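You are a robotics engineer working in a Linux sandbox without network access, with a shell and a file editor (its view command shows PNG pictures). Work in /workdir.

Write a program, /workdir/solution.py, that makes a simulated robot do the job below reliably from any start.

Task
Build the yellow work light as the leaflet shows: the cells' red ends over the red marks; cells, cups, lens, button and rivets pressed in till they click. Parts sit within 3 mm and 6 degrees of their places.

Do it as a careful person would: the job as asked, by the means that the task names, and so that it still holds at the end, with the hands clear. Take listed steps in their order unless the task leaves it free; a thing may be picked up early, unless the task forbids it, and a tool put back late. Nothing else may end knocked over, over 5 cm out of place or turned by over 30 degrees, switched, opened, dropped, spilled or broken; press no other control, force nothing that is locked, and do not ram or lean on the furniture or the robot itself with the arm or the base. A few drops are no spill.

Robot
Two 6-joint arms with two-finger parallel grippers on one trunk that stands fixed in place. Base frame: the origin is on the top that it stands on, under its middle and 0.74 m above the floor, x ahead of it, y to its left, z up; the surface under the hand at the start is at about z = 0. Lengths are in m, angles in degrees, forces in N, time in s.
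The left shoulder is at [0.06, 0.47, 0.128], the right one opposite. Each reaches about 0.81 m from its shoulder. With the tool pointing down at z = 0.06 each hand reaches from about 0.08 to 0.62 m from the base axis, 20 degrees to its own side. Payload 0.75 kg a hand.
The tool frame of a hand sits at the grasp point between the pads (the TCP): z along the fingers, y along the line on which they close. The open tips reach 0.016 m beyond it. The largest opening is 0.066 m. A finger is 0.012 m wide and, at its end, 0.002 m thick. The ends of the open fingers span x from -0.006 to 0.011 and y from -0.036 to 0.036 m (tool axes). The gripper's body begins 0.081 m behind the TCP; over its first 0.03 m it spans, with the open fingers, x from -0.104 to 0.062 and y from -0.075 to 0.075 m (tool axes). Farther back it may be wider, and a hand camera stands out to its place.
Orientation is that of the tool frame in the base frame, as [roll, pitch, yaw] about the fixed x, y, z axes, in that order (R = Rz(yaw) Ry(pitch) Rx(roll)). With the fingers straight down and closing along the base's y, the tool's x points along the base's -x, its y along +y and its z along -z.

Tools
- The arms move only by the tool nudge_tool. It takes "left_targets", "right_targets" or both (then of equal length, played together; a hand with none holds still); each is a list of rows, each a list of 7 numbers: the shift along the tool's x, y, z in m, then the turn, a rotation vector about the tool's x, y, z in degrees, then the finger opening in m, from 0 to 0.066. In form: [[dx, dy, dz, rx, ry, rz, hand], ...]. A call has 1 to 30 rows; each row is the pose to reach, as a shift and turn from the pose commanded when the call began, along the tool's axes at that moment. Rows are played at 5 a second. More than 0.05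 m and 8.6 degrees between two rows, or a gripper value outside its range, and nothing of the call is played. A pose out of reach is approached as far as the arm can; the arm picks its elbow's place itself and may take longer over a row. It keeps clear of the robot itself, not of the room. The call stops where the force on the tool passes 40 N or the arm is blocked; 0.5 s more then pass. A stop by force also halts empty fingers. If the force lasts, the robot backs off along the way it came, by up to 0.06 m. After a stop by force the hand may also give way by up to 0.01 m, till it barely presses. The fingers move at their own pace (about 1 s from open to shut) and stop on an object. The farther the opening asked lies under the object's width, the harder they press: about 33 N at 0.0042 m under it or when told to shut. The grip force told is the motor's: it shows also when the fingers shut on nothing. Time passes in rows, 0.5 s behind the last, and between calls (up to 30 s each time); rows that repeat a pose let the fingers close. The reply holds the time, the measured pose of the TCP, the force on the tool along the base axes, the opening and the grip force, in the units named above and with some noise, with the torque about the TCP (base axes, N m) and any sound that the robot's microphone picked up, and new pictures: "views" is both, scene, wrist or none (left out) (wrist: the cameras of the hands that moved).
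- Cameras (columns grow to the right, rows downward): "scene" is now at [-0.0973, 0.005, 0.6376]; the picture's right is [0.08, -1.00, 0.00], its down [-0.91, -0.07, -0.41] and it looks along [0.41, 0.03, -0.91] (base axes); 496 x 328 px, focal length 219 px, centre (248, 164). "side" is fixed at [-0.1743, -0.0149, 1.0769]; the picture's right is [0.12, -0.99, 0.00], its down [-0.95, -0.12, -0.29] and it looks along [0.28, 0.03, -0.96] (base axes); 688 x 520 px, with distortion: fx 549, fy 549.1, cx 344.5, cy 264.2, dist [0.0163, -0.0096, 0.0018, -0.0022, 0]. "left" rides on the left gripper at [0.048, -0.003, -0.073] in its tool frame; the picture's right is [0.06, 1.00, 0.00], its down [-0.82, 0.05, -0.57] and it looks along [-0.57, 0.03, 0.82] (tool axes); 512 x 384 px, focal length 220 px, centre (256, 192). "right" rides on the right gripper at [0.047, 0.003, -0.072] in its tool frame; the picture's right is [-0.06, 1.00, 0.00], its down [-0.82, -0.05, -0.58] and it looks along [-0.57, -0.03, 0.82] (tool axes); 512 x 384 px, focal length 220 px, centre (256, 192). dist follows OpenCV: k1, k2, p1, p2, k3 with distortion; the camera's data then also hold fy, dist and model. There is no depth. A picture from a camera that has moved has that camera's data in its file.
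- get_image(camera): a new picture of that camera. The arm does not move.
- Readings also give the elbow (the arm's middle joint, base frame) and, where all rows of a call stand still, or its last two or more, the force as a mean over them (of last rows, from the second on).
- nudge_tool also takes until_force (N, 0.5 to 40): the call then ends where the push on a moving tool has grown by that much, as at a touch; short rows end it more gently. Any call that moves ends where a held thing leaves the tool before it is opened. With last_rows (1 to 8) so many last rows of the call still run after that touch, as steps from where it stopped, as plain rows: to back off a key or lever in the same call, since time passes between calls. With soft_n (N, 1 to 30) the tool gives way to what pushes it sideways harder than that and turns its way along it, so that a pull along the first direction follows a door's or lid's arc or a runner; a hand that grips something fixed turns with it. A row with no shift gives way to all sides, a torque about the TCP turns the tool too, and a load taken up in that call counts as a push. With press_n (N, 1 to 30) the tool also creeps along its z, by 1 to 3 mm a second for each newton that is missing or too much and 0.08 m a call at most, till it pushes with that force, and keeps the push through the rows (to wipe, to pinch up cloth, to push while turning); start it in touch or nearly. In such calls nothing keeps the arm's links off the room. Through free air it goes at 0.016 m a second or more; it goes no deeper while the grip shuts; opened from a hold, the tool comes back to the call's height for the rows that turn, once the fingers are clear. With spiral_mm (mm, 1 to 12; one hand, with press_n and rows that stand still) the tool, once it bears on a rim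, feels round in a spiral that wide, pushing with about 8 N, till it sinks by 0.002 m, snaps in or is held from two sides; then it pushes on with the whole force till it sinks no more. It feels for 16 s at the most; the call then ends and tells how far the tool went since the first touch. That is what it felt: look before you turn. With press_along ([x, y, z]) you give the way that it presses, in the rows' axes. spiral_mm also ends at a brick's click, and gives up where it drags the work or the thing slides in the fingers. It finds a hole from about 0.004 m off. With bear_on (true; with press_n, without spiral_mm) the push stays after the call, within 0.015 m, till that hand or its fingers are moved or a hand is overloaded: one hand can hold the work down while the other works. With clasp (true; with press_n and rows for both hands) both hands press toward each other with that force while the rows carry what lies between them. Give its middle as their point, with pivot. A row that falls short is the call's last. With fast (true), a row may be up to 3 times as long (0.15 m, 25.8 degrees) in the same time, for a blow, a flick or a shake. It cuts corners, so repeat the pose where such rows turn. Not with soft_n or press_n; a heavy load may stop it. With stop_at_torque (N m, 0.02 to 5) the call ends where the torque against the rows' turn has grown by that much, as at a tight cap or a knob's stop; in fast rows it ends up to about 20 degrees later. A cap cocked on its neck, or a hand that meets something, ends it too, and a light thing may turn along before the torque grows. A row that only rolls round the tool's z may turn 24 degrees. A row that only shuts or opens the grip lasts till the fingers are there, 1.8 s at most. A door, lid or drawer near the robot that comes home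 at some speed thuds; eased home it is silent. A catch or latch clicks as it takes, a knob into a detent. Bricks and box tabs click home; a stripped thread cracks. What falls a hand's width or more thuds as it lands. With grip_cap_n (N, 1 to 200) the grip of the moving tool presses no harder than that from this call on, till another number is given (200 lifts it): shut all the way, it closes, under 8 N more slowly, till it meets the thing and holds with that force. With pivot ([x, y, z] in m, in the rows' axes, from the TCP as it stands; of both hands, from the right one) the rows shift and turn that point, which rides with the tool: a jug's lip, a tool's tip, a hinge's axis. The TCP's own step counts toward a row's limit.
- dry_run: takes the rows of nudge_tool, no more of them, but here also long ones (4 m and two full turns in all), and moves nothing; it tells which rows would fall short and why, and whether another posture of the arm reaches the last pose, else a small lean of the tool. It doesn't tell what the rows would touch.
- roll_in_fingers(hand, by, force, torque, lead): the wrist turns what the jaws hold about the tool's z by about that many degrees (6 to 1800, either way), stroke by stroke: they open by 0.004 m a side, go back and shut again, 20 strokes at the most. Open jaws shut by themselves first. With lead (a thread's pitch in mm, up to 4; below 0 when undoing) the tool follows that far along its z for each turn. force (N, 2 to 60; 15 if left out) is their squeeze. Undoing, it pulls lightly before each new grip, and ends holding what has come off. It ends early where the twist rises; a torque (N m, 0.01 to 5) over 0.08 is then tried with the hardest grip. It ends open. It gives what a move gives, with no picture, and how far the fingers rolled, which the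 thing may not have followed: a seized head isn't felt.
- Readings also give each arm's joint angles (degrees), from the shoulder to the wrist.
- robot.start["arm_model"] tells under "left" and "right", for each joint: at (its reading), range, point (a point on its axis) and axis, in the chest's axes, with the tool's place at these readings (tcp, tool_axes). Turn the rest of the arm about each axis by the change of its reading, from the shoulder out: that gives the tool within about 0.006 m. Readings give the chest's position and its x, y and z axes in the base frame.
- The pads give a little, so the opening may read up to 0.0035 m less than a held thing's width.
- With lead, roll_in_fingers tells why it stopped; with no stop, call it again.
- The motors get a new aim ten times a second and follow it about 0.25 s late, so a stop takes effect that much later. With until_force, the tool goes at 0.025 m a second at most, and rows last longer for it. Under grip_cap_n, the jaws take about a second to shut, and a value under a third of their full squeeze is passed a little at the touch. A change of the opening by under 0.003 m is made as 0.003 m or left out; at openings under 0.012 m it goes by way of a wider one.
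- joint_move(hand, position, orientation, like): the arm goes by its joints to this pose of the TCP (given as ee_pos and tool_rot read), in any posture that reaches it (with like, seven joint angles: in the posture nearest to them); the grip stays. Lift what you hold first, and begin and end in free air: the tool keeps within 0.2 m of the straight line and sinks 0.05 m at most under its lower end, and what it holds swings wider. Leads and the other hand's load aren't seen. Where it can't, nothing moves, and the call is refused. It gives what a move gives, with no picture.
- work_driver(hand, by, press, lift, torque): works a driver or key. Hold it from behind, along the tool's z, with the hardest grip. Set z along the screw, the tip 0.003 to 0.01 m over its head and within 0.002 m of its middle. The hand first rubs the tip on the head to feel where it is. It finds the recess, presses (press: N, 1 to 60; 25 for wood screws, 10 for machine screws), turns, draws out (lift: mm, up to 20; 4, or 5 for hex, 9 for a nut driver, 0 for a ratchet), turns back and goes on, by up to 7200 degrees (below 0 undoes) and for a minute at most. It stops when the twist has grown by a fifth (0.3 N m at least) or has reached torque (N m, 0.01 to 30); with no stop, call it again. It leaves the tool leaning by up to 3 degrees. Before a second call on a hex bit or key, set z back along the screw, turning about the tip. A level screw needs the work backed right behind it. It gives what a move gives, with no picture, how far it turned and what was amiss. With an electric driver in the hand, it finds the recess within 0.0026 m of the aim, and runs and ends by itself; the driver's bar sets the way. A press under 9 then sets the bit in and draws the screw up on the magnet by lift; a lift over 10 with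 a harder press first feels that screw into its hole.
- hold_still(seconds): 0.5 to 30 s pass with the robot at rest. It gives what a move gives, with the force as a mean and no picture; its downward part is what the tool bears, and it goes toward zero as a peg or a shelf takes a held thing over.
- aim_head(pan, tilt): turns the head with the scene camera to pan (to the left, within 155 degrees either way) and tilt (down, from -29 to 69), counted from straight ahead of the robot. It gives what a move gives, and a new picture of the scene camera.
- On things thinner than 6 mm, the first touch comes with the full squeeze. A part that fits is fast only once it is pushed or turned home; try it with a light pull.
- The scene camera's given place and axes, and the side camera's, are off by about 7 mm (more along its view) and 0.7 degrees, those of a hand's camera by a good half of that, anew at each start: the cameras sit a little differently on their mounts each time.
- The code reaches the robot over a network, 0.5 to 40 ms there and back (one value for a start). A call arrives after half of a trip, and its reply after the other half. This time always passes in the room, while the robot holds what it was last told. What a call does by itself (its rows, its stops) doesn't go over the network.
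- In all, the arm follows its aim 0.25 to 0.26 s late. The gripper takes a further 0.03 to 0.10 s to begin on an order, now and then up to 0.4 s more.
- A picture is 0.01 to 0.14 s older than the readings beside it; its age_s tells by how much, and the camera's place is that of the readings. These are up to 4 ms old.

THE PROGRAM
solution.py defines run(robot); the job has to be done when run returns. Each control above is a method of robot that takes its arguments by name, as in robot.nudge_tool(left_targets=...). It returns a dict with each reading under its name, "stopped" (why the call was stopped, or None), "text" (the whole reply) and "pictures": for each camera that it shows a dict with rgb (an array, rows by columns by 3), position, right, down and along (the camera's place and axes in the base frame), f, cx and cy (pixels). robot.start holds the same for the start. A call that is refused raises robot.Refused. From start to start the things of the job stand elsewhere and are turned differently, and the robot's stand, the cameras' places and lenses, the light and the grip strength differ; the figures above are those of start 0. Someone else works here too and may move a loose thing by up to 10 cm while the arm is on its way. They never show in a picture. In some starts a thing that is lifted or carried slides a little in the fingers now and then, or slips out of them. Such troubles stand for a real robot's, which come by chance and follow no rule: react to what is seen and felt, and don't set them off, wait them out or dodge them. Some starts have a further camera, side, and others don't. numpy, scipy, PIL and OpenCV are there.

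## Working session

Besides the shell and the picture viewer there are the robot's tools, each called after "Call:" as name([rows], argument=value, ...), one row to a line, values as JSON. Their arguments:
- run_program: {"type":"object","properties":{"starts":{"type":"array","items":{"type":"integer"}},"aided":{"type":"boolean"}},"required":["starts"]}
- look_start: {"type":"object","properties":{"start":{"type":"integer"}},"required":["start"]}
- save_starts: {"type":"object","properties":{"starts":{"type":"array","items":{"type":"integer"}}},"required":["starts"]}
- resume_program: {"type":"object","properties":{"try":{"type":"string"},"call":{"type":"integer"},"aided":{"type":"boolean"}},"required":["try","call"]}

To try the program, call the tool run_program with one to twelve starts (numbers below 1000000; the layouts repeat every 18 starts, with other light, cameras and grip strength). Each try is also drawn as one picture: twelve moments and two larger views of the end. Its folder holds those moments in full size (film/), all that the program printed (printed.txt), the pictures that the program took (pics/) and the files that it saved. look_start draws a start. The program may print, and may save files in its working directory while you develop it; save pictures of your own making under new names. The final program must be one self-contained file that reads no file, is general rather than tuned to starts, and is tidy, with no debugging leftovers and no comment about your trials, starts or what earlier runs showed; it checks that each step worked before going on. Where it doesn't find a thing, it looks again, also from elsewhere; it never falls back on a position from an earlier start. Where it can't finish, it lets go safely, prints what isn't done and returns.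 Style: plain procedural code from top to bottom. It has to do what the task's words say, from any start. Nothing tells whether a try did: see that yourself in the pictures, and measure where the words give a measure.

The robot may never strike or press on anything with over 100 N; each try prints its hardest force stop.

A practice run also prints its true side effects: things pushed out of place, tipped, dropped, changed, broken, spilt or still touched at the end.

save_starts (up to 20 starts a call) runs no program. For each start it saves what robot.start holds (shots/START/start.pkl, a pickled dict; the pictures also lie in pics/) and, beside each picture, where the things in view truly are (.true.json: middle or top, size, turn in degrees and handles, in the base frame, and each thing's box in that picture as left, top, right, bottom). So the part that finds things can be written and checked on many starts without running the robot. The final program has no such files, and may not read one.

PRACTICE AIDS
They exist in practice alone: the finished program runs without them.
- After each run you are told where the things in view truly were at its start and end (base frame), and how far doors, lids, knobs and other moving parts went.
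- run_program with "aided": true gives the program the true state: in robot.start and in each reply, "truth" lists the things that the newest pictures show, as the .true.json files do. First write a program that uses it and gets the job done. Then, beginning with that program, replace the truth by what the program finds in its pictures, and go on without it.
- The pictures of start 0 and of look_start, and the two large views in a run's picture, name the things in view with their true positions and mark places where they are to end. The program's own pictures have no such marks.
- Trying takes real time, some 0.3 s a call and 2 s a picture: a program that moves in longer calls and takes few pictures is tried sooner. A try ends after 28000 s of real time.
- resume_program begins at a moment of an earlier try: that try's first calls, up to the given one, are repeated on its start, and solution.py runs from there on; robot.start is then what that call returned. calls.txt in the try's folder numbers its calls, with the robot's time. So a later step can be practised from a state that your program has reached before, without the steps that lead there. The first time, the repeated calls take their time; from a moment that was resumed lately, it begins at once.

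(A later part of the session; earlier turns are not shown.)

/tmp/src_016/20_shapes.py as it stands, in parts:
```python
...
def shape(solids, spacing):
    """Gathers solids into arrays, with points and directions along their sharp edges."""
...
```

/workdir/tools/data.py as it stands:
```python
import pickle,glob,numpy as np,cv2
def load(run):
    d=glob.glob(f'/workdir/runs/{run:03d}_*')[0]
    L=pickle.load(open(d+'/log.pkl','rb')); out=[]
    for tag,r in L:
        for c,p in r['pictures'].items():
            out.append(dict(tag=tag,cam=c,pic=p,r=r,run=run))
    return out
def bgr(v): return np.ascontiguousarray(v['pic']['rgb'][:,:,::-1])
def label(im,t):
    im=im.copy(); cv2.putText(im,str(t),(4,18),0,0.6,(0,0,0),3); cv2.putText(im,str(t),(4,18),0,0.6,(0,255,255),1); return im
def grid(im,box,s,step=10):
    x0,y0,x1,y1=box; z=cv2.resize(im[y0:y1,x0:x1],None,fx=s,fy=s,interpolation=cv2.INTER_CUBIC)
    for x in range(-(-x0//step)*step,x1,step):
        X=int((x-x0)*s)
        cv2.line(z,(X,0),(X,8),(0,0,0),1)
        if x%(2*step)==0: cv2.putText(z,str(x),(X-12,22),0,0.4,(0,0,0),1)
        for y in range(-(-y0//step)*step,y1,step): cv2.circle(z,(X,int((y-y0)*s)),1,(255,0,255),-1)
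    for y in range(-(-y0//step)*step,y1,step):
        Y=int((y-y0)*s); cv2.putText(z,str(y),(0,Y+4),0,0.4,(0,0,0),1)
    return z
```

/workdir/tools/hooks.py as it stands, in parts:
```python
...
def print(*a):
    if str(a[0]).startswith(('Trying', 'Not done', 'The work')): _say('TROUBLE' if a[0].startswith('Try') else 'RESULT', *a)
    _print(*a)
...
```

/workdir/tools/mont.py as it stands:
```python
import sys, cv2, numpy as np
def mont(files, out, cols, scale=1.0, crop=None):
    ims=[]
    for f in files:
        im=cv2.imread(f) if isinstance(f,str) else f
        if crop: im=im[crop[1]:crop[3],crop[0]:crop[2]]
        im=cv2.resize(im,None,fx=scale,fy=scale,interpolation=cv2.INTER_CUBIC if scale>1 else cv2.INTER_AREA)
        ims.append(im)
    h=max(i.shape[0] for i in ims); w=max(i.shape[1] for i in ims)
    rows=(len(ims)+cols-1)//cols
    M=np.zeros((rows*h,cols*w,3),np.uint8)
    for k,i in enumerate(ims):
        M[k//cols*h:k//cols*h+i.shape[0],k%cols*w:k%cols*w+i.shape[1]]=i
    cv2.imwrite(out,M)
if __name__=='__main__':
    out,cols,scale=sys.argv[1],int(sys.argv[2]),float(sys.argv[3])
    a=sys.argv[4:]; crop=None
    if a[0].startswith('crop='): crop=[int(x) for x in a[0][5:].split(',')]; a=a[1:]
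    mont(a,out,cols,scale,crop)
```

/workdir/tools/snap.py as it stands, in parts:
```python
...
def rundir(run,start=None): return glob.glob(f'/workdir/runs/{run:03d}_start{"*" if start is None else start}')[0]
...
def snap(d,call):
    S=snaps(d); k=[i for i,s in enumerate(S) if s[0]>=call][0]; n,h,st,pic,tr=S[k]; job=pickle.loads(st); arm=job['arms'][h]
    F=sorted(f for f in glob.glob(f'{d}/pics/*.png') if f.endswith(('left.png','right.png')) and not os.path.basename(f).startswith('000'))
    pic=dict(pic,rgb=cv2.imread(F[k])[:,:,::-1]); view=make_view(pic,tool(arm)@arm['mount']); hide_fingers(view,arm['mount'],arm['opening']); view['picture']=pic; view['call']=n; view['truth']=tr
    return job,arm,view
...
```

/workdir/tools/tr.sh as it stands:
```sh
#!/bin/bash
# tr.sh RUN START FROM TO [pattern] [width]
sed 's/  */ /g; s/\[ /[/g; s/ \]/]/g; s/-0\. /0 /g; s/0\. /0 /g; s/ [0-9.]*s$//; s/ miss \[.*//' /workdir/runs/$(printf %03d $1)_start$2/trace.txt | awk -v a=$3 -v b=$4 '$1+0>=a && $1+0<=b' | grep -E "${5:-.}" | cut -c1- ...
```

```bash
cd /workdir && tools/tr.sh 17 37 118 215 . 190
```

```text
121 240 track [1.5 0.6 0 0 0 0.2]
121 240 DONE cell by hand [-1.8 -0.1 1.1] back [0.171, 0.057, 0.022] -90.0 | cell[-59. 0 14.] y0 t2; cell[14. 0 14.] y0 t1
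121 240 STEP 2 switch
124 246 fit switch r28 s0.94 n127 step [-2.5 -15.6 -0.1 0.1 0 161.5] at [489.6 -15. -0.1 161.5]
124 246 inspect switch True
124 246 plan switch cost 5.6 left open 22 tool [487.7 -14.4 25. -180 30 161.5] -> [167.4 -19.7 47.2 180 29.9 89.3]
127 254 fit switch r9 s0.93 n128 step [-0.4 0.3 -1.1 0.1 -0.1 -0.] at [489.9 -15.4 -1.2 161.5]
129 259 align 2 from [-2.3 1.9 -4.6 0.4 0.6 0.] to [-0.4 0.2 0.5 -0.4 -0.1 -0.1] trim [-1 -10 -53 31 43 -4]
133 264 sink -0.7,2.8,15.2/2 0.7,1.7,9.4/4 0.7,1.6,3.9/4 0.7,1.9,-2.0/3
134 265 grip 14.8 33.1
136 267 hold True step [-0.9 0.1 0.2 0.1 0.3 -0.2] open 14.8
138 272 fit back r10 s0.84 n62 step [-0.4 -0.5 -0.2 -0.1 -0.1 0.] at [167.7 52.9 0.2 -90.7]
138 272 sight [0 1.] doubt 0.86 foreseen 0.74
141 277 hold True step [0 0 0 0.1 0.2 -0.] open 14.8
141 277 track [0.2 -0.1 0.1 0 0 0.]
142 280 align 1 from [-0.4 1.3 -2.1 0.2 -0.2 -0.1] to [0.1 0.2 -0.5 0.2 0.1 -0.1] trim [3 -7 -19 -2 15 -21]
145 284 sink 0.6,-0.4,4.7/5 0.4,-0.6,1.4/6 0.4,-0.7,1.4/8
149 293 track [0 0 0 0 0 0.]
149 293 fit switch r6 s0.04 n5 step [1.4 2.1 -0.3 -0.2 0.1 0.1] at [165.1 -20.5 21.2 89.6]
149 293 DONE switch by hand [0.7 0.4 -0.6] back [0.17, 0.059, 0.045] -91.0 | board[70 0.2 72.] y0 t13; cell[-55. -1. 24.] y0 t11; cell[16. -0.7 39.] y0 t12
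149 293 STEP 3 strip
151 296 reset left [5 -38 -18 -1 3 7]
154 306 fit strip r28 s0.98 n288 step [1.8 10.2 -0.4 0 0.1 0.9] at [360 -431.2 -0.4 0.9]
154 306 inspect strip True
154 306 plan strip cost 1.8 right open 59 tool [363.5 -431.2 18.6 180 -0.1 -179.1] -> [167.8 66.2 38. -180 0 89.4]
156 314 TEXT heard: thud, thud, thud
157 314 fit strip r9 s0.92 n210 step [-0.4 0 0 0 -0.2 -0.1] at [359.6 -431.2 -0.3 0.8]
158 317 align 1 from [1.5 -0.8 0.3 0 0 -0.2] to [0.9 0.4 -0.3 -0.1 0.1 0.3] trim [10 -20 30 -1 -8 8]
162 322 sink -0.9,0.2,13.3/6 -0.2,0.6,7.7/6 -1.0,0.4,1.6/5 -0.9,0.2,0.2/5
163 323 grip 47.3 32.3
165 325 hold True step [-0.2 0 0.2 -0.1 0 0.3] open 47.3
168 332 fit back r10 s0.02 n3 step [-10.7 7.7 -0.4 0 0 2.1] at [175.5 63.3 0 -88.5]
168 332 fit back r28 s0.04 n10 step [29.6 20.7 -0.2 0 0 0.8] at [188. 22.9 0.1 -89.8]
170 335 fit back r10 s0.04 n4 step [-19.8 4.6 -0.4 0 0 0.1] at [172.5 72.4 -0.1 -90.6]
170 335 fit back r28 s0.12 n28 step [29.2 17.7 -0.2 0 0 -0.6] at [184.9 23.4 0.1 -91.2]
172 339 fit back r10 s0.02 n4 step [13.2 0.1 -0.3 0 0 0.6] at [167.6 39.6 0.1 -90.]
172 339 fit back r28 s0.06 n12 step [27.4 14.3 -0.1 0 0 8.4] at [181.6 25.1 0.2 -82.3]
172 339 TROUBLE Trying again: the light is not where it was
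175 347 hold True step [-0.1 0 0 -0.1 0 0.] open 47.3
179 353 sink -0.2,-0.7,5.8/2 0.7,0.1,1.9/12 0.8,0.1,1.6/15
183 357 fit strip r12 s0.92 n207 step [0.1 0.2 -0.3 0.1 -0.1 0.1] at [360.5 -430.9 -0.3 0.8]
186 365 fit back r28 s0.01 n7 step [16.5 16.3 -0.3 0 0 9.1] at [183.7 36. 0 -81.6]
188 368 fit back r28 s0.01 n2 step [-8. -12.1 -0.3 0.1 0 -5.2] at [155.6 60.9 0 -95.9]
190 371 fit back r110 s0.04 n17 step [76. -27.9 -0.3 0.1 0 38.1] at [138.8 -22.9 0 -52.5]
190 371 STEP 3 strip
193 382 fit strip r28 s0.98 n288 step [0 0 0 -0.1 0.2 -0.1] at [360.5 -431. -0.3 0.8]
193 382 inspect strip True
193 382 plan strip cost 3.7 right open 59 tool [400 -430.4 18.6 180 -0.1 -179.2] -> [167.4 30.2 38. -180 0 89.4]
196 390 fit strip r9 s0.90 n169 step [0.1 0 -0.1 0.1 -0.1 0.] at [360.6 -431. -0.4 0.8]
196 390 align 0 from [0.2 -0.8 -0.4 -0.1 0.1 -0.1] to [0.2 -0.8 -0.4 -0.1 0.1 -0.1] trim [9 -2 -1 2 8 2]
200 395 sink -0.3,-0.3,13.4/5 0.6,-0.1,7.3/5 -0.3,0.4,1.5/4 -0.2,0.6,0.6/6
201 397 grip 47.3 32.8
203 399 hold True step [0.2 0 0 -0.1 -0.1 -0.1] open 47.3
206 405 fit back r10 s0.01 n4 step [14.9 2.4 -0.3 0.1 0 1.1] at [169.8 37.8 0.1 -89.6]
206 405 fit back r28 s0.04 n12 step [27.7 25.4 -0.3 0 0 1.2] at [192.7 24.8 0.1 -89.4]
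208 408 fit back r10 s0.01 n1 step [-13. -0.8 -0.4 0 0 1.7] at [167. 65.8 0 -88.9]
208 408 fit back r28 s0.06 n14 step [35.8 15.7 -0.2 0 0 4.5] at [183. 16.8 0.2 -86.1]
210 412 fit back r10 s0.02 n5 step [11.8 2.8 -0.3 0 0 0.4] at [170.3 40.9 0 -90.2]
210 412 fit back r28 s0.06 n15 step [28.6 19.4 -0.2 0 0 8.2] at [186.7 23.9 0.2 -82.5]
210 412 TROUBLE Trying again: the light is not where it was
213 419 hold True step [-0.1 0 0 -0.1 -0.1 -0.] open 47.3
```

View /workdir/runs/017_start37/film.png

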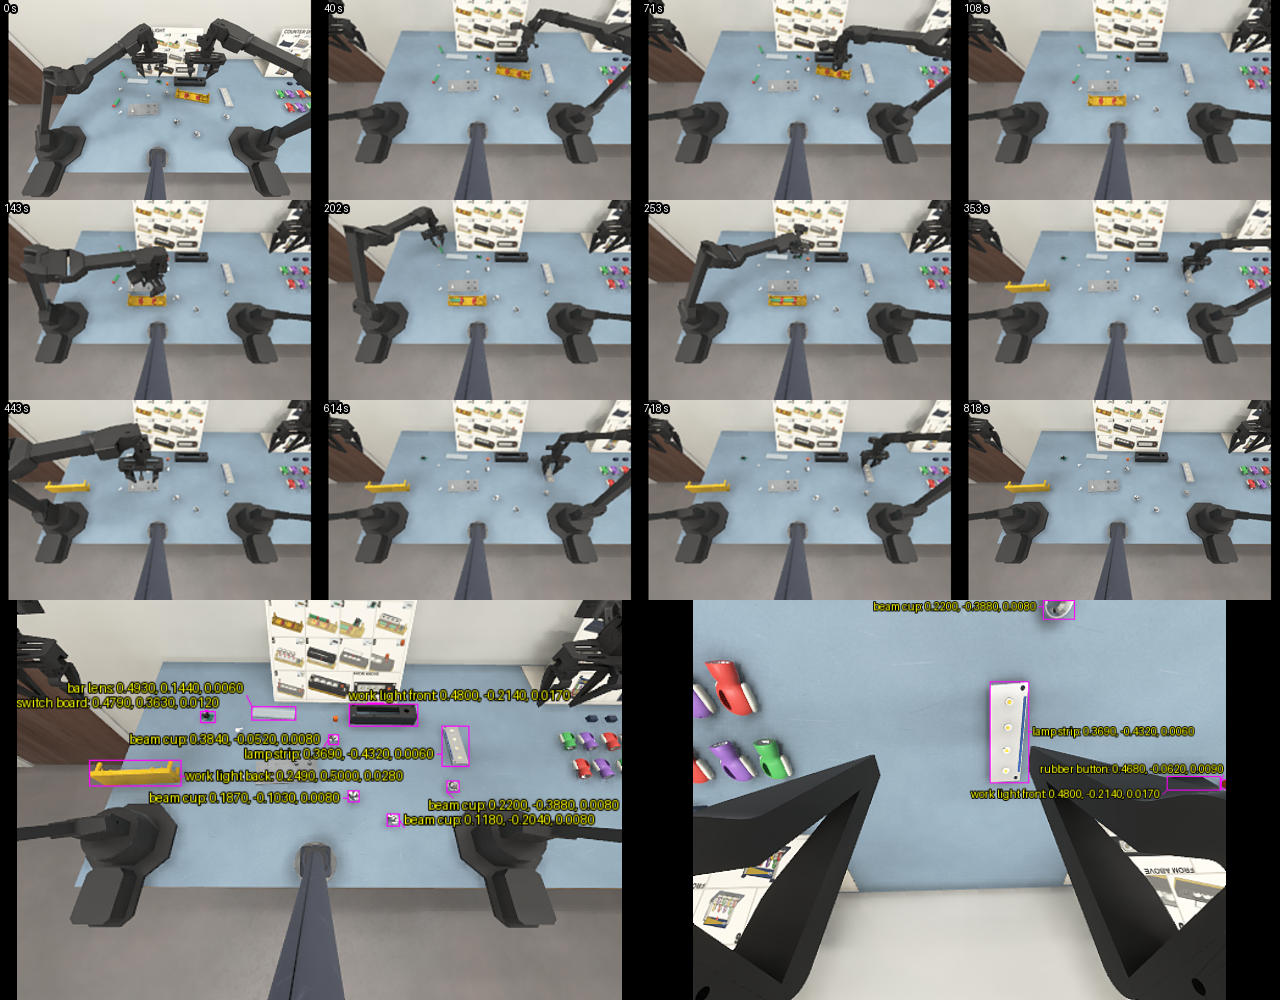

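```bash
cd /workdir && cat tools/snap.py; H=384 python3 tools/snap.py 17 37 1.2 141 149; sed -n 140,152p runs/017_start37/calls.txt | cut -c1-200
```

```text
import sys,glob,pickle,os,time
sys.path.insert(0,'/workdir/tools')
exec(''.join(open(f).read() for f in sorted(glob.glob('/workdir/src/[0-9]*.py'))))
from mont import mont
from data import label
np.set_printoptions(precision=2,suppress=True,linewidth=200)
_C={}
def rundir(run,start=None): return glob.glob(f'/workdir/runs/{run:03d}_start{"*" if start is None else start}')[0]
def snaps(d):
    if d not in _C: _C[d]=pickle.load(open(d+'/snaps.pkl','rb'))
    return _C[d]
def snap(d,call):
    S=snaps(d); k=[i for i,s in enumerate(S) if s[0]>=call][0]; n,h,st,pic,tr=S[k]; job=pickle.loads(st); arm=job['arms'][h]
    F=sorted(f for f in glob.glob(f'{d}/pics/*.png') if f.endswith(('left.png','right.png')) and not os.path.basename(f).startswith('000'))
    pic=dict(pic,rgb=cv2.imread(F[k])[:,:,::-1]); view=make_view(pic,tool(arm)@arm['mount']); hide_fingers(view,arm['mount'],arm['opening']); view['picture']=pic; view['call']=n; view['truth']=tr
    return job,arm,view
def overlay(view,items,s=2,box=None,txt=''):
    """items: (solid,pose,others,colour)"""
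    im=cv2.resize(np.ascontiguousarray(view['picture']['rgb'][:,:,::-1]),None,fx=s,fy=s,interpolation=cv2.INTER_CUBIC)
    for solid,pose,others,col in items:
        L=outline(view,solid,pose,others)
        for p in project(view,apply(inv(view['pose'])@pose,L['edges'][:,:3])): cv2.circle(im,tuple(int(v) for v in (p+.5)*s*16-8),16,col,-1,cv2.LINE_AA,4)
    if box is not None: im=im[int(box[1]*s):int(box[3]*s),int(box[0]*s):int(box[2]*s)]
    return label(im,f"{view['call']} {txt}")
def show(job,arm,view,s=2,box=None,txt=''):
    return overlay(view,[(shape_of(t),t['pose'],neighbours(job,t),(0,0,255) if t is arm['held'] else (0,255,0) if t['sure'] else (255,0,255)) for t in job['things'] if np.linalg.norm(t['pose'][:3,3]-view['pose'][:3,3])<330],s,box,txt)
if __name__=='__main__':
    d=rundir(int(sys.argv[1]),int(sys.argv[2])); s=float(sys.argv[3]); ims=[]
    for c in sys.argv[4:]:
        job,arm,view=snap(d,int(c)); ims.append(show(job,arm,view,s,(0,0,512,int(os.environ.get('H',300)))))
    mont(ims,'/workdir/v/a.png',max(1,int(1600/512/s)))
140 276.5 s nudge_tool
141 277.3 s nudge_tool
142 279.7 s nudge_tool
143 281.0 s nudge_tool
144 282.3 s nudge_tool
145 283.7 s nudge_tool
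146 284.8 s nudge_tool
147 286.1 s nudge_tool
148 292.3 s nudge_tool
149 293.0 s nudge_tool
150 295.7 s nudge_tool
151 296.5 s joint_move
152 301.8 s nudge_tool
```

View /workdir/v/a.png

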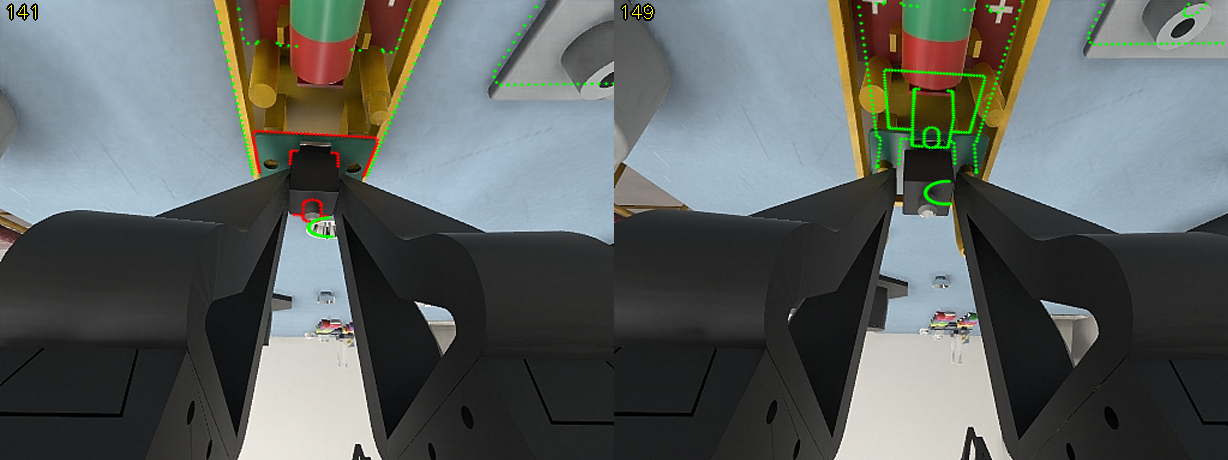

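```bash
cd /workdir && cat > /tmp/z.py <<'E'
import sys; A=sys.argv[1:]; sys.argv=['x']
exec(open('/workdir/tools/snap.py').read().split("if __name__")[0])
ims=[]
for a in A:
    run,st,c,x,y,w=map(int,a.split(','))
    job,arm,view=snap(rundir(run,st),c); print(view['call'],arm['opening'],arm['grip'])
    im=np.ascontiguousarray(view['picture']['rgb'][max(0,y-w):y+w,max(0,x-w):x+w,::-1]); g=float(os.environ.get('G',1)); im=np.uint8(255*(im/255.)**g)
    ims.append(label(cv2.resize(im,(500,500),interpolation=cv2.INTER_CUBIC),f'{st}:{view["call"]}'))
mont(ims,'/workdir/v/a.png',3)
E
cp /tmp/z.py tools/zoom.py; grep -n "DONE switch" runs/017_start{38,40,41}/trace.txt | cut -c1-70; G=0.6 python3 tools/zoom.py 17,37,149,262,135,60 17,37,138,262,110,70 17,37,121,256,100,100
```

```text
runs/017_start38/trace.txt:103:176   322 DONE switch by hand [-0.1 -0.
runs/017_start40/trace.txt:98:169   317 DONE switch by hand [ 0.  -0.5
runs/017_start41/trace.txt:93:163   308 DONE switch by hand [-0.1  0.1
149 21.8 66.0
138 14.8 0.0
121 66.0 66.0
```

View /workdir/v/a.png

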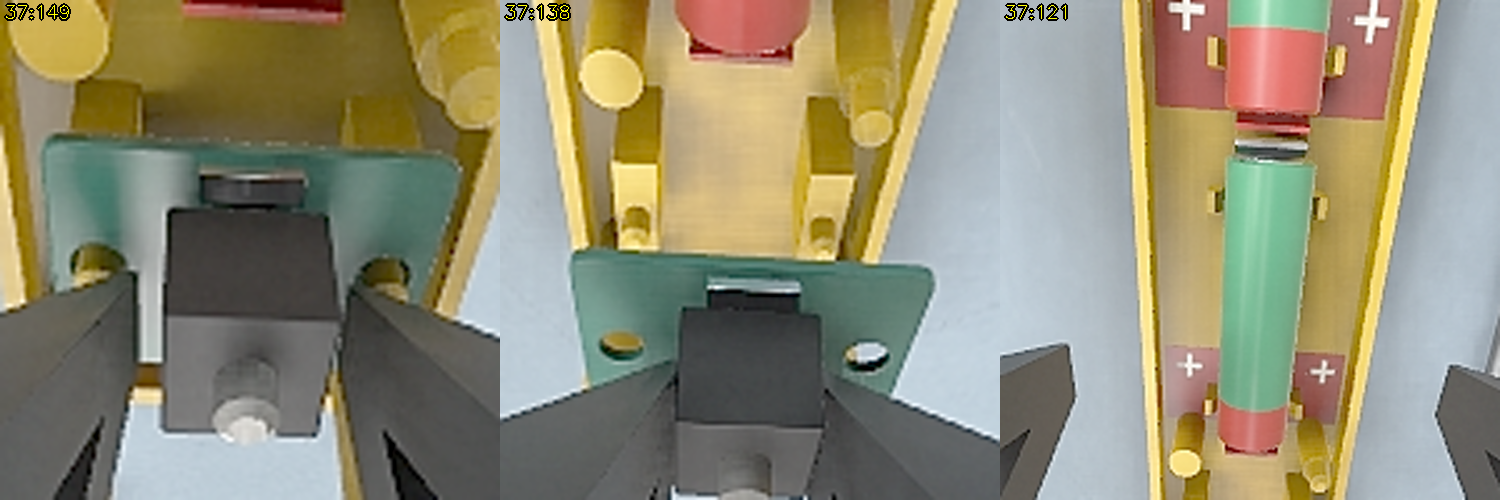

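```bash
cd /workdir && tools/tr.sh 17 43 0 100 "stock|inspect|fit|site" 330 | head -40; tools/tr.sh 17 43 365 400 . 200; H=384 python3 tools/snap.py 17 43 1 370 373 379
```

```text
 7 11 stock leaf [521.8 95.2 -1.5] back(293,92) front(353,-306) stand(261,317) strip(212,-256) lens(460,152) cell(142,76) cell(391,367) button(72,282) switch(235,510) cup(264,-56) cup(218,92) cup(201,42) cup(163,-88) rivet(345,233) rivet(243,401) rivet(139,10) rivet(450,257)
 10 22 solve left 1 misfit 0.19 off [0 -0.2 0 -2.3 1.1 -0.] mount [0 0.1 0 0.1 0 -0.] back [262.5 98.7 -83.9]
 12 28 solve left 2 misfit 0.36 off [0 -0.2 0.1 -2.6 1. -3.4] mount [-0.1 -0.2 -0.1 -0.1 0 -0.] back [260.9 95.9 -80.4]
 14 33 solve left 3 misfit 0.66 off [0 -0.2 0 -2.5 0.9 -4.2] mount [-0.1 -0.1 -0.2 -0.1 0.1 -0.] back [261.9 94.6 -79.7]
 16 38 solve left 4 misfit 0.66 off [0 -0.2 0 -2.5 0.8 -4.3] mount [-0.1 -0.2 -0.2 -0.1 0.1 0.] back [261.8 94.6 -79.6]
 18 42 solve left 5 misfit 0.72 off [0 -0.2 0.1 -2.5 0.8 -4.5] mount [-0.2 -0.4 -0.2 -0.2 0.1 0.] back [261.8 94.8 -79.4]
 20 47 solve left 6 misfit 0.93 off [0 -0.5 0.4 -2.4 0.7 -4.8] mount [-0.1 -0.2 0 -0.1 0.1 0.] back [261.9 96.1 -79.]
 22 52 solve left 7 misfit 1.03 off [0 -0.5 0.3 -2.4 0.8 -5.2] mount [-0.2 -0.5 0 -0.2 0.2 0.1] back [261.9 96.3 -78.6]
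 22 52 site [261.9 96.3 -78.6] []
 27 66 solve right 1 misfit 0.45 off [0.2 -0.9 1.7 -0.3 1.8 -2.9] mount [-0.5 -0.6 0 -0.3 0.3 0.2] back [261.9 96.4 -78.6]
 30 76 solve right 2 misfit 0.80 off [0.3 -0.8 1.5 -0.6 1.6 -2.7] mount [-0.3 0.2 0 0.3 0.2 0.1] back [262. 97.2 -78.7]
 32 80 solve right 3 misfit 1.15 off [0.3 -0.3 0.7 -0.6 1.8 -2.8] mount [-0.3 0.5 -0.2 0.3 0.2 0.1] back [262.2 99.5 -78.7]
 36 86 solve right 4 misfit 1.18 off [0.3 -0.2 0.5 -0.6 1.8 -2.9] mount [-0.2 0.5 -0.2 0.3 0.2 0.1] back [262.3 99.9 -78.6]
 38 91 solve right 5 misfit 1.14 off [0.3 -0.2 0.4 -0.6 1.9 -2.8] mount [-0.3 0.4 -0.1 0.3 0.2 0.1] back [262.3 100.1 -78.7]
 42 98 solve right 6 misfit 1.15 off [0.3 -0.2 0.4 -0.5 1.8 -2.9] mount [-0.4 0.5 -0.3 0.2 0.2 0.1] back [262.3 100.3 -78.6]
 45 104 solve right 7 misfit 1.12 off [0.3 -0.2 0.4 -0.5 1.8 -2.9] mount [-0.4 0.5 -0.3 0.2 0.2 0.1] back [262.4 100.3 -78.6]
 48 113 fit cell r28 s0.09 n7 step [0 21.8 -3.8 174.6 0 -0.] at [369.5 363.6 0 -84.6]
 48 113 fit cell r28 s0.09 n7 step [0 21.8 -3.8 174.6 0 -0.] at [369.5 363.6 0 -84.6]
 50 116 fit cell r28 s0.18 n15 step [0.1 26. -4.4 179.1 0 -0.] at [365.3 363. -0.1 -89.1]
 50 116 fit cell r28 s0.18 n15 step [0.1 26. -4.4 179.1 0 -0.] at [365.3 363. -0.1 -89.1]
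 50 116 inspect cell False
 52 120 fit cell r28 s0.42 n36 step [-0.1 23.9 -12.5 -5.2 0 0.] at [114.9 79.9 0.1 59.2]
 52 120 fit cell r28 s0.42 n36 step [-0.1 23.9 -12.5 -5.2 0 0.] at [114.9 79.9 0.1 59.2]
 52 120 fit cup r28 s0.73 n30 step [-30.1 4.5 0 0 0 0.] at [170.5 46.3 0 0.]
 52 120 fit rivet r28 s0.82 n29 step [0 22.3 38.8 67.3 0 -0.] at [111.3 15.3 -0.1 67.3]
 54 123 fit cell r28 s0.86 n70 step [-0.1 25.4 -12.8 -2.4 0 0.] at [113.6 80.4 0.1 56.4]
 54 123 fit cup r28 s0.91 n31 step [-35.3 3.8 0.2 0 0 -0.] at [183.2 95.4 0.2 -0.]
 54 123 inspect cell True
 57 131 fit cell r9 s0.77 n66 step [0.4 0.9 0.1 0.1 0.1 -0.] at [112.8 81. -0.3 56.3]
 67 146 fit back r10 s0.84 n189 step [3.5 0 0.1 0.3 -0.1 0.] at [263. 96.8 0.1 -78.5]
 82 171 stock leaf [521.8 95.2 -1.5] back(263,96) front(353,-306) stand(261,317) strip(212,-256) lens(460,152) button(72,282) switch(235,510) cup(264,-56) cup(183,95) cup(171,46) cup(163,-88) rivet(345,233) rivet(243,401) rivet(111,15) rivet(450,257) cell(377,393)
 84 176 fit cell r28 s0.14 n12 step [0 -6.5 3. 0.5 0 0.] at [380.9 387.3 0 5.5]
 84 176 fit stand r28 s0.71 n52 step [-2.5 31.1 0 -0.1 0 176.8] at [230.1 314.5 0 -93.2]
 84 176 fit cell r28 s0.14 n12 step [0 -6.5 3. 0.5 0 0.] at [380.9 387.3 0 5.5]
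 84 176 fit rivet r28 s0.21 n10 step [6.6 3.6 38.1 160.8 0 0.] at [241. 398.8 6.6 160.8]
 86 179 fit cell r28 s0.16 n12 step [0 -5.7 3.1 -2.6 0 -0.] at [381. 388.1 0 8.6]
 86 179 fit cell r28 s0.16 n12 step [0 -5.7 3.1 -2.6 0 -0.] at [381. 388.1 0 8.6]
 86 179 fit rivet r28 s0.23 n7 step [6.5 2.9 41.6 166.1 0 0.] at [237.9 399.7 6.5 166.1]
 86 179 inspect cell False
 88 185 stock leaf [521.8 95.2 -1.5] back(263,96) front(353,-306) stand(230,315) strip(212,-256) lens(460,152) button(72,282) switch(235,510) cup(264,-56) cup(183,95) cup(171,46) cup(163,-88) rivet(345,233) rivet(243,401) rivet(111,15) rivet(450,257)
365 668 track [0 0 0 0 0 0.]
365 668 fit front r6 s0.72 n197 step [0.5 0 0.3 0 -0.2 0.] at [263.8 99. 13.3 -78.5]
365 668 DONE front by hand [-0.7 0.2 -0.2] back [0.272, 0.098, 0.022] -79.0 | cell[-59. 0.3 14.] y0 t1; cup[-33.5 0.4 36.] y22 t0; cup[0.2 1. 36.] y-169 t0; cup[-67.3 -0.2 36.] y-29 t0; cup[33.7 0.6 3
365 668 STEP 9 lens
367 669 reset right [-3 -29 -30 -4 10 -6]
371 680 fit lens r28 s0.45 n63 step [-9.5 -35.2 0 0 0 -0.6] at [492.4 135.4 0 77.4]
371 680 fit lens r28 s0.45 n63 step [-9.5 -35.2 0 0 0 -0.6] at [492.4 135.4 0 77.4]
371 680 fit rivet r28 s0.09 n3 step [0 -35.7 41.7 -116.1 0 0.] at [434.7 237.7 0 -116.1]
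373 683 fit lens r28 s0.43 n53 step [-8.9 -34.1 0 0 0 0.3] at [491.5 136.2 0 78.3]
373 683 fit lens r28 s0.43 n53 step [-8.9 -34.1 0 0 0 0.3] at [491.5 136.2 0 78.3]
373 683 fit rivet r28 s0.27 n9 step [0 -38.4 20.1 -17.8 0 0.] at [430.5 224.1 0 -17.8]
373 683 inspect lens False
373 683 STEP 9 lens
375 688 stock leaf [521.8 95.2 -1.5] back(264,98) stand(230,315) button(72,282) rivet(345,233) rivet(243,401) rivet(111,15) rivet(450,257) lens(460,152)
377 694 fit lens r28 s0.42 n59 step [-12.4 -35.4 0 0 0 -0.5] at [492. 132.5 0 77.5]
377 694 fit lens r28 s0.42 n59 step [-12.4 -35.4 0 0 0 -0.5] at [492. 132.5 0 77.5]
377 694 fit rivet r28 s0.25 n11 step [0 -37.3 19.5 -15.6 0 0.] at [430.9 224.5 0 -15.6]
379 697 fit lens r28 s0.42 n51 step [-8.6 -33.8 0 0 0 0.6] at [491.2 136.6 0 78.6]
379 697 fit lens r28 s0.42 n51 step [-8.6 -33.8 0 0 0 0.6] at [491.2 136.6 0 78.6]
379 697 fit rivet r28 s0.28 n9 step [0 -38.2 20.1 -17.7 0 0.] at [430.5 224.3 0 -17.7]
379 697 inspect lens False
379 697 STEP 9 lens
381 699 reset left [-2 -37 7 -1 -5 -2]
383 704 stock leaf [521.8 95.2 -1.5] back(264,98) stand(230,315) button(72,282) rivet(345,233) rivet(243,401) rivet(111,15) rivet(450,257) lens(460,152)
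385 709 fit lens r28 s0.41 n58 step [-13.1 -35.4 0 0 0 -0.7] at [491.9 131.8 0 77.3]
385 709 fit lens r28 s0.41 n58 step [-13.1 -35.4 0 0 0 -0.7] at [491.9 131.8 0 77.3]
385 709 fit rivet r28 s0.26 n11 step [0 -37.9 19.5 -16.5 0 0.] at [431. 224.2 0 -16.5]
387 712 fit lens r28 s0.43 n53 step [-8.8 -34.3 0 0 0 0.4] at [491.7 136.3 0 78.4]
387 712 fit lens r28 s0.43 n53 step [-8.8 -34.3 0 0 0 0.4] at [491.7 136.3 0 78.4]
387 712 fit rivet r28 s0.27 n8 step [0 -38.3 19.9 -18.9 0 0.] at [430.9 224.5 0 -18.9]
387 712 inspect lens False
387 712 STEP 9 lens
389 717 stock leaf [521.8 95.2 -1.5] back(264,98) stand(230,315) button(72,282) rivet(345,233) rivet(243,401) rivet(111,15) rivet(450,257) lens(460,152)
391 723 fit lens r28 s0.41 n59 step [-10.1 -35.5 0 0 0 -0.6] at [492.6 134.7 0 77.4]
391 723 fit lens r28 s0.41 n59 step [-10.1 -35.5 0 0 0 -0.6] at [492.6 134.7 0 77.4]
391 723 fit rivet r28 s0.25 n10 step [0 -37.5 19.5 -15.9 0 0.] at [430.9 224.3 0 -15.9]
393 726 fit lens r28 s0.43 n54 step [-8.9 -33.9 0 0 0 0.3] at [491.3 136.3 0 78.3]
393 726 fit lens r28 s0.43 n54 step [-8.9 -33.9 0 0 0 0.3] at [491.3 136.3 0 78.3]
393 726 fit rivet r28 s0.27 n9 step [0 -38. 20.2 -17.3 0 0.] at [430.4 224.3 0 -17.3]
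393 726 inspect lens False
393 726 STEP 9 lens
395 731 stock leaf [521.8 95.2 -1.5] back(264,98) stand(230,315) button(72,282) rivet(345,233) rivet(243,401) rivet(111,15) rivet(450,257) lens(460,152)
397 736 fit lens r28 s0.44 n62 step [-9. -34.9 0 0 0 -0.4] at [492.3 135.9 0 77.6]
397 736 fit lens r28 s0.44 n62 step [-9. -34.9 0 0 0 -0.4] at [492.3 135.9 0 77.6]
397 736 fit rivet r28 s0.09 n3 step [0 -37.4 43.5 -135.9 0 0.] at [438. 232.3 0 -135.9]
399 739 fit lens r28 s0.43 n53 step [-8.9 -34. 0 0 0 0.4] at [491.4 136.2 0 78.4]
399 739 fit lens r28 s0.43 n53 step [-8.9 -34. 0 0 0 0.4] at [491.4 136.2 0 78.4]
399 739 fit rivet r28 s0.29 n9 step [0 -38.3 20 -17.6 0 0.] at [430.6 224.1 0 -17.6]
399 739 inspect lens False
399 739 STEP 9 lens
```

View /workdir/v/a.png

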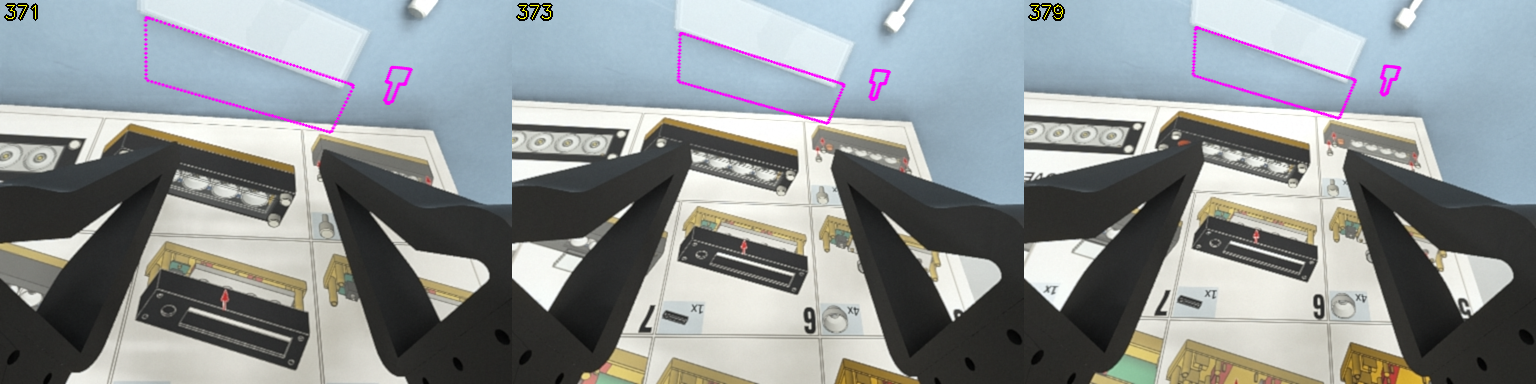

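```bash
cd /workdir && tools/tr.sh 17 36 400 410 . 200; G=1 python3 tools/zoom.py 17,36,407,256,80,60; cp v/a.png v/b.png;  H=300 python3 tools/snap.py 17 36 1.67 409; python3 -c "
import cv2,numpy as np
a=cv2.imread('v/a.png');b=cv2.imread('v/b.png');h=min(a.shape[0],b.shape[0]);cv2.imwrite('v/a.png',np.hstack([a[:h,:860],b[:h,:500]]))"
```

```text
400 693 TEXT heard: snap
401 694 press 0.0,0.0,-0.1/14 0.1,0.2,-0.4/19 0.2,0.5,-1.3/22 0.4,0.7,-0.9/6
405 698 track [0.3 0 0.2 0 0.1 -0.1]
405 698 DONE button by hand [0.2 -0.5 -0.6] back [0.247, -0.037, 0.022] 14.0 | cup[0 0 36.] y-174 t0; cup[-67.9 0.4 36.] y-45 t0; cup[-34. 0.2 36.] y51 t0; lens[-15.5 -0.3 51.] y-180 t0; button[75.2 -
405 698 STEP 11 rivet
407 703 fit rivet r28 s0.96 n33 step [0 -9.1 -2.4 -6.6 0 0.] at [72.5 343.7 0 -6.6]
407 703 inspect rivet True
407 703 plan rivet cost inf
407 703 plan rivet cost inf
407 703 plan rivet cost inf
407 703 plan rivet cost inf
407 703 plan rivet cost inf
407 703 plan rivet cost inf
407 703 plan rivet cost inf
407 703 plan rivet cost inf
407 703 plan rivet cost inf
407 703 plan rivet cost inf
407 703 plan rivet cost inf
407 703 TROUBLE Trying again: the rivet cannot be gripped
407 703 STEP 11 rivet
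409 726 fit rivet r28 s0.95 n34 step [0 0.3 0 0.3 0 -0.] at [72.5 343.9 0 -6.3]
409 726 inspect rivet True
409 726 plan rivet cost inf
409 726 plan rivet cost inf
409 726 plan rivet cost inf
409 726 plan rivet cost inf
409 726 plan rivet cost inf
409 726 plan rivet cost inf
409 726 plan rivet cost inf
409 726 plan rivet cost inf
409 726 plan rivet cost inf
409 726 plan rivet cost inf
409 726 plan rivet cost inf
409 726 TROUBLE Trying again: the rivet cannot be gripped
409 726 STEP 11 rivet
407 65.60000000000001 66.0
```

View /workdir/v/a.png

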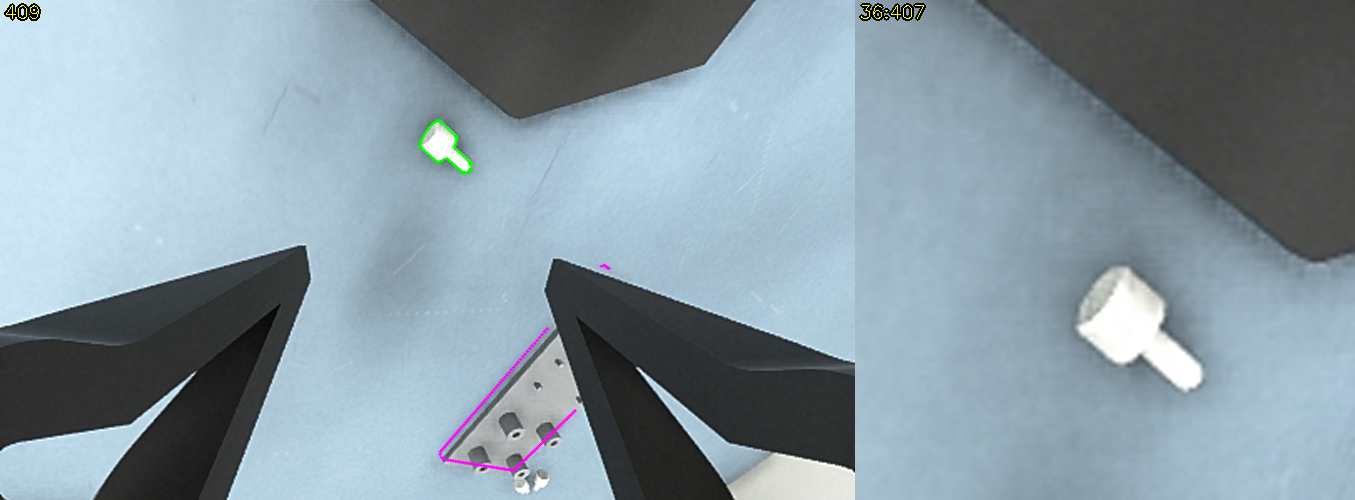

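```bash
cd /workdir && tools/tr.sh 17 42 355 402 . 200 | grep -v "fit back\|sight\|STEP"; echo; tools/tr.sh 17 41 374 410 "sink|press|hold|feel|TEXT|DONE|align" 200; echo; tools/tr.sh 17 40 385 410 "sink|press|hold|feel|TEXT|DONE" 200; echo;  tools/tr.sh 17 39 395 440 "sink|press|hold|feel|TEXT|DONE|plan" 200
```

```text
356 651 align 2 from [-0.4 -0.6 -2.1 -0.2 0.6 0.1] to [-0.5 0.3 1.3 0 0 -0.3] trim [-17 -33 23 -15 -19 -26]
359 655 sink -0.3,0.7,6.2/6 -0.1,0.6,4.6/14 -0.0,0.8,4.6/14
364 660 press -0.0,-0.0,-0.1/14 0.0,-0.0,-0.3/20 0.0,0.1,-0.4/28 0.0,0.1,-0.5/33 -0.1,-0.2,-0.3/-4
370 671 hold True step [-1.1 0 0.2 0 -1.2 -0.1] open 34.9
370 671 track [-0.2 0.1 -0.6 0 0 -0.]
372 675 align 2 from [-1.5 -0.7 -3.9 -0.8 -0.7 0.] to [0.3 0.1 1.6 0.1 -0.3 -0.1] trim [-11 -33 21 -26 -12 -4]
375 679 sink 0.4,-0.1,6.5/5 0.1,0.6,4.4/13 0.2,0.7,4.4/14
376 696 TEXT the right tool went since the first touch: [-0.0003, -0.0005, -0.0008]
376 696 feel moved [-0.2 -0.6 -0.5 0.3 -0.1 1.4] F [-1.3 -3.9 9.8]
381 702 press -0.2,-0.2,-0.1/15 -0.3,-0.3,0.0/16 -0.4,-0.4,-0.2/18 -0.5,-0.5,-0.2/28 -0.4,-0.6,-0.1/1
385 707 track [0 0.8 0 -0.1 0 1.]
385 707 tamp back [0.236, 0.039, 0.022] 167.0 | cup[34. -0.4 36.] y-135 t0; cup[0 0 36.] y1 t0; cup[-34. 0.4 36.] y-7 t0; cup[-67.7 -0.2 36.] y-53 t0; lens[-21.6 0.1 52.] y-180 t1
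387 709 reset right [1 -44 19 -10 -13 3]
390 716 align 0 from [-0.6 0.1 -1.6 0 0.2 0.1] to [-0.6 0.1 -1.6 0 0.2 0.1] trim [1 -9 -4 -14 6 8]
393 720 sink -0.3,-0.6,13.9/6 -0.1,0.3,12.6/13 -0.0,0.6,12.6/16
398 725 TEXT stopped in row 3 (right hand): the force on the tool passed its limit at 44 N (the readings are from after the stop); the commanded pose is now the measured one
399 726 press -0.0,-0.0,-0.1/13 0.0,0.1,-0.1/25 -0.1,0.1,-0.2/29 -0.1,0.1,-0.2/29 -0.9,0.6,0.2/2 -0.9,0.1,0.4/-7

374 668 sink 1.7,-0.5,4.2/5 1.6,-0.8,4.0/10
379 673 press 0.0,0.3,0.0/10 -0.1,0.4,-0.5/16 -0.1,0.5,-0.6/19 -0.0,0.5,-0.7/22 -0.0,0.4,-0.1/1
385 683 hold True step [0.2 0 -0.3 0 -0.7 -0.1] open 35.0
388 690 align 3 from [-1.2 1.9 -3.4 0.8 -0.3 0.1] to [0.6 0.2 0 0 -0.2 -0.1] trim [8 -26 -10 -6 1 1]
390 692 sink 0.3,0.4,4.4/3 0.5,-0.2,4.2/8
391 709 TEXT the left tool went since the first touch: [-0.0004, 0.0006, -0.0007]
391 709 feel moved [-0.7 0.6 -0.6 -0.5 0.2 0.6] F [0 -0.2 9.2]
396 715 press 0.0,0.3,-0.1/12 0.1,0.4,-0.3/18 0.1,0.4,-0.4/23 0.2,0.3,-0.5/28 0.2,1.1,0.6/-4
405 728 align 0 from [0.9 0.2 -2.8 0.2 0 0.1] to [0.9 0.2 -2.8 0.2 0 0.1] trim [-7 -20 -2 -1 11 0]
407 731 sink 0.9,0.4,13.7/9 1.0,-0.1,13.7/14
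410 735 TEXT heard: snap

386 691 press 0.1,-0.0,-0.0/13 0.0,0.1,-0.5/19 0.0,0.2,-0.7/23 0.0,0.2,-0.7/26 -0.1,0.1,-0.3/0
394 704 hold True step [0.3 0 -0.3 0 -0.6 0.] open 35.0
398 710 sink 0.8,-0.6,5.5/5 0.9,-0.9,4.5/15 1.0,-0.9,4.4/15
399 726 TEXT the left tool went since the first touch: [0.0011, 0.0019, -0.0002]
399 726 feel moved [1. 1.7 -0.1 -0.6 0.4 -0.8] F [-2. 1.1 9.8]
403 731 TEXT heard: snap
404 732 press 0.2,-0.3,-0.1/16 0.4,-0.5,-0.2/27 0.2,-0.6,-0.3/30 -0.1,-0.4,-1.3/39 -0.2,-0.5,-1.0/2
408 736 DONE lens by hand [-0.3 -0.1 0.6] back [0.249, -0.024, 0.022] -165.0 | cup[-1. 0.3 36.] y59 t0; cup[33.2 0.4 36.] y-129 t0; cup[-35.2 0.1 36.] y-133 t0; cup[-69.1 0.9 36.] y-19 t0; lens[-17.5 

399 736 hold True step [-0.9 0.6 -2.4 0.1 1.3 0.3] open 35.1
404 746 sink 0.7,0.0,4.3/5 0.7,-0.4,4.0/14
409 751 press -0.1,0.1,-0.1/11 -0.1,0.1,-0.6/19 -0.0,0.1,-0.7/25 -0.0,0.1,-0.7/27 -0.2,-0.2,0.1/-0
415 761 hold True step [0.1 0 -0.2 0.1 -0.3 -0.1] open 35.1
420 770 sink 0.4,-0.1,4.3/6 0.5,-0.6,3.7/14
425 776 press -0.1,0.1,0.0/12 -0.1,0.1,-0.3/21 -0.1,0.1,-0.3/24 -0.1,0.2,-0.3/29 -0.1,-0.0,0.5/0
435 791 sink -0.0,0.5,15.9/5 0.4,-0.3,13.2/13 0.7,-0.5,13.2/21
439 795 TEXT heard: snap
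440 796 press 0.0,-0.1,-0.0/18 -0.0,-0.1,-0.1/20 -0.0,0.0,-0.2/26 -0.4,0.4,-1.1/28 -0.6,0.4,-1.0/-1
```

```bash
cd /workdir && tools/tr.sh 17 42 325 356 "fit|hold|track|plan|sight" 170;  tools/tr.sh 17 42 402 445 "fit lens|hold|plan|sink|press|DONE|TEXT" 170; H=330 python3 tools/snap.py 17 42 1.04 339 347 354 370 385 389
```

```text
327 587 fit lens r28 s0.81 n117 step [0.5 -0.3 0 0.3 0 2.6] at [474.7 35. 0 68.6]
327 587 plan lens cost 8.0 right open 47 tool [460.5 -1.5 23.7 179.7 20 -111.5] -> [217.4 43.3 68.5 179.8 20.1 164.8]
332 600 fit lens r9 s0.48 n57 step [-2.1 0.6 0 -0.3 0 0.1] at [473.4 33.3 0 68.7]
337 612 fit lens r28 s0.80 n116 step [-0.3 0 0 0 0 -0.1] at [474.6 34.8 0 68.5]
337 612 plan lens cost 9.9 right open 47 tool [469.9 22.4 23.7 179.7 20 -111.6] -> [242.5 36.5 68.5 179.8 20.1 164.8]
342 625 fit lens r9 s0.52 n56 step [-6.3 -0.2 0 -0.2 0 0.8] at [472.5 28.9 0 69.4]
349 635 hold True step [0.7 0.1 1.7 0.1 -1.2 0.5] open 34.9
351 640 fit back r10 s0.93 n59 step [-0.8 -0.6 -0.8 0.1 -0.1 0.4] at [239.9 38. -0.7 165.3]
351 640 sight [38. 32.] doubt 1.31 foreseen 1.36
354 646 hold True step [-1.5 -0.1 0.6 0 0.4 0.] open 34.9
354 646 track [-0.2 0 -0.3 0 -0.1 -0.1]
406 741 fit lens r28 s0.92 n130 step [3.2 0.7 0 1.4 0.2 -0.2] at [259.5 33.9 45.5 -13.2]
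406 741 plan lens cost 8.1 left open 47 tool [292.6 25.2 67.6 -177.6 -0.5 -13.2] -> [221.8 41.5 65.4 -179.8 0.1 166.7]
410 750 fit lens r9 s0.85 n112 step [-0.2 -0.1 0.1 -1.5 -1.3 -0.1] at [259.2 33.8 45.6 -13.3]
415 759 sink -0.0,0.5,10.0/4 0.3,0.0,5.1/5 0.4,-0.3,0.2/4
418 762 hold True step [-0.2 0.1 0 0 -0.1 -0.] open 34.9
424 776 hold True step [0.1 0 -0.5 0 0.3 -0.1] open 34.9
427 781 sink -0.2,-0.6,4.6/9 -0.0,-0.8,4.2/13
430 784 TEXT heard: snap
431 785 press 0.1,0.1,0.0/13 0.1,0.2,0.0/18 -0.0,0.3,-0.8/27 -0.1,0.3,-0.8/-0
435 790 DONE lens by hand [0 -0.1 1.2] back [0.237, 0.039, 0.022] 167.0 | cup[34.9 -0.1 36.] y-135 t0; cup[1.2 -0.7 36.] y1 t0; cup[-32.8 -0.4 36.] y-7 t0; cup[-66.7 0 36
437 795 plan button cost 4.7 left open 27 tool [297.3 514.7 26.3 180 0.1 -165.] -> [163.3 55.8 65.5 179.8 0 -13.7]
443 807 sink 0.1,0.6,9.8/4 -0.2,0.5,4.2/5 0.4,0.2,0.0/5
```

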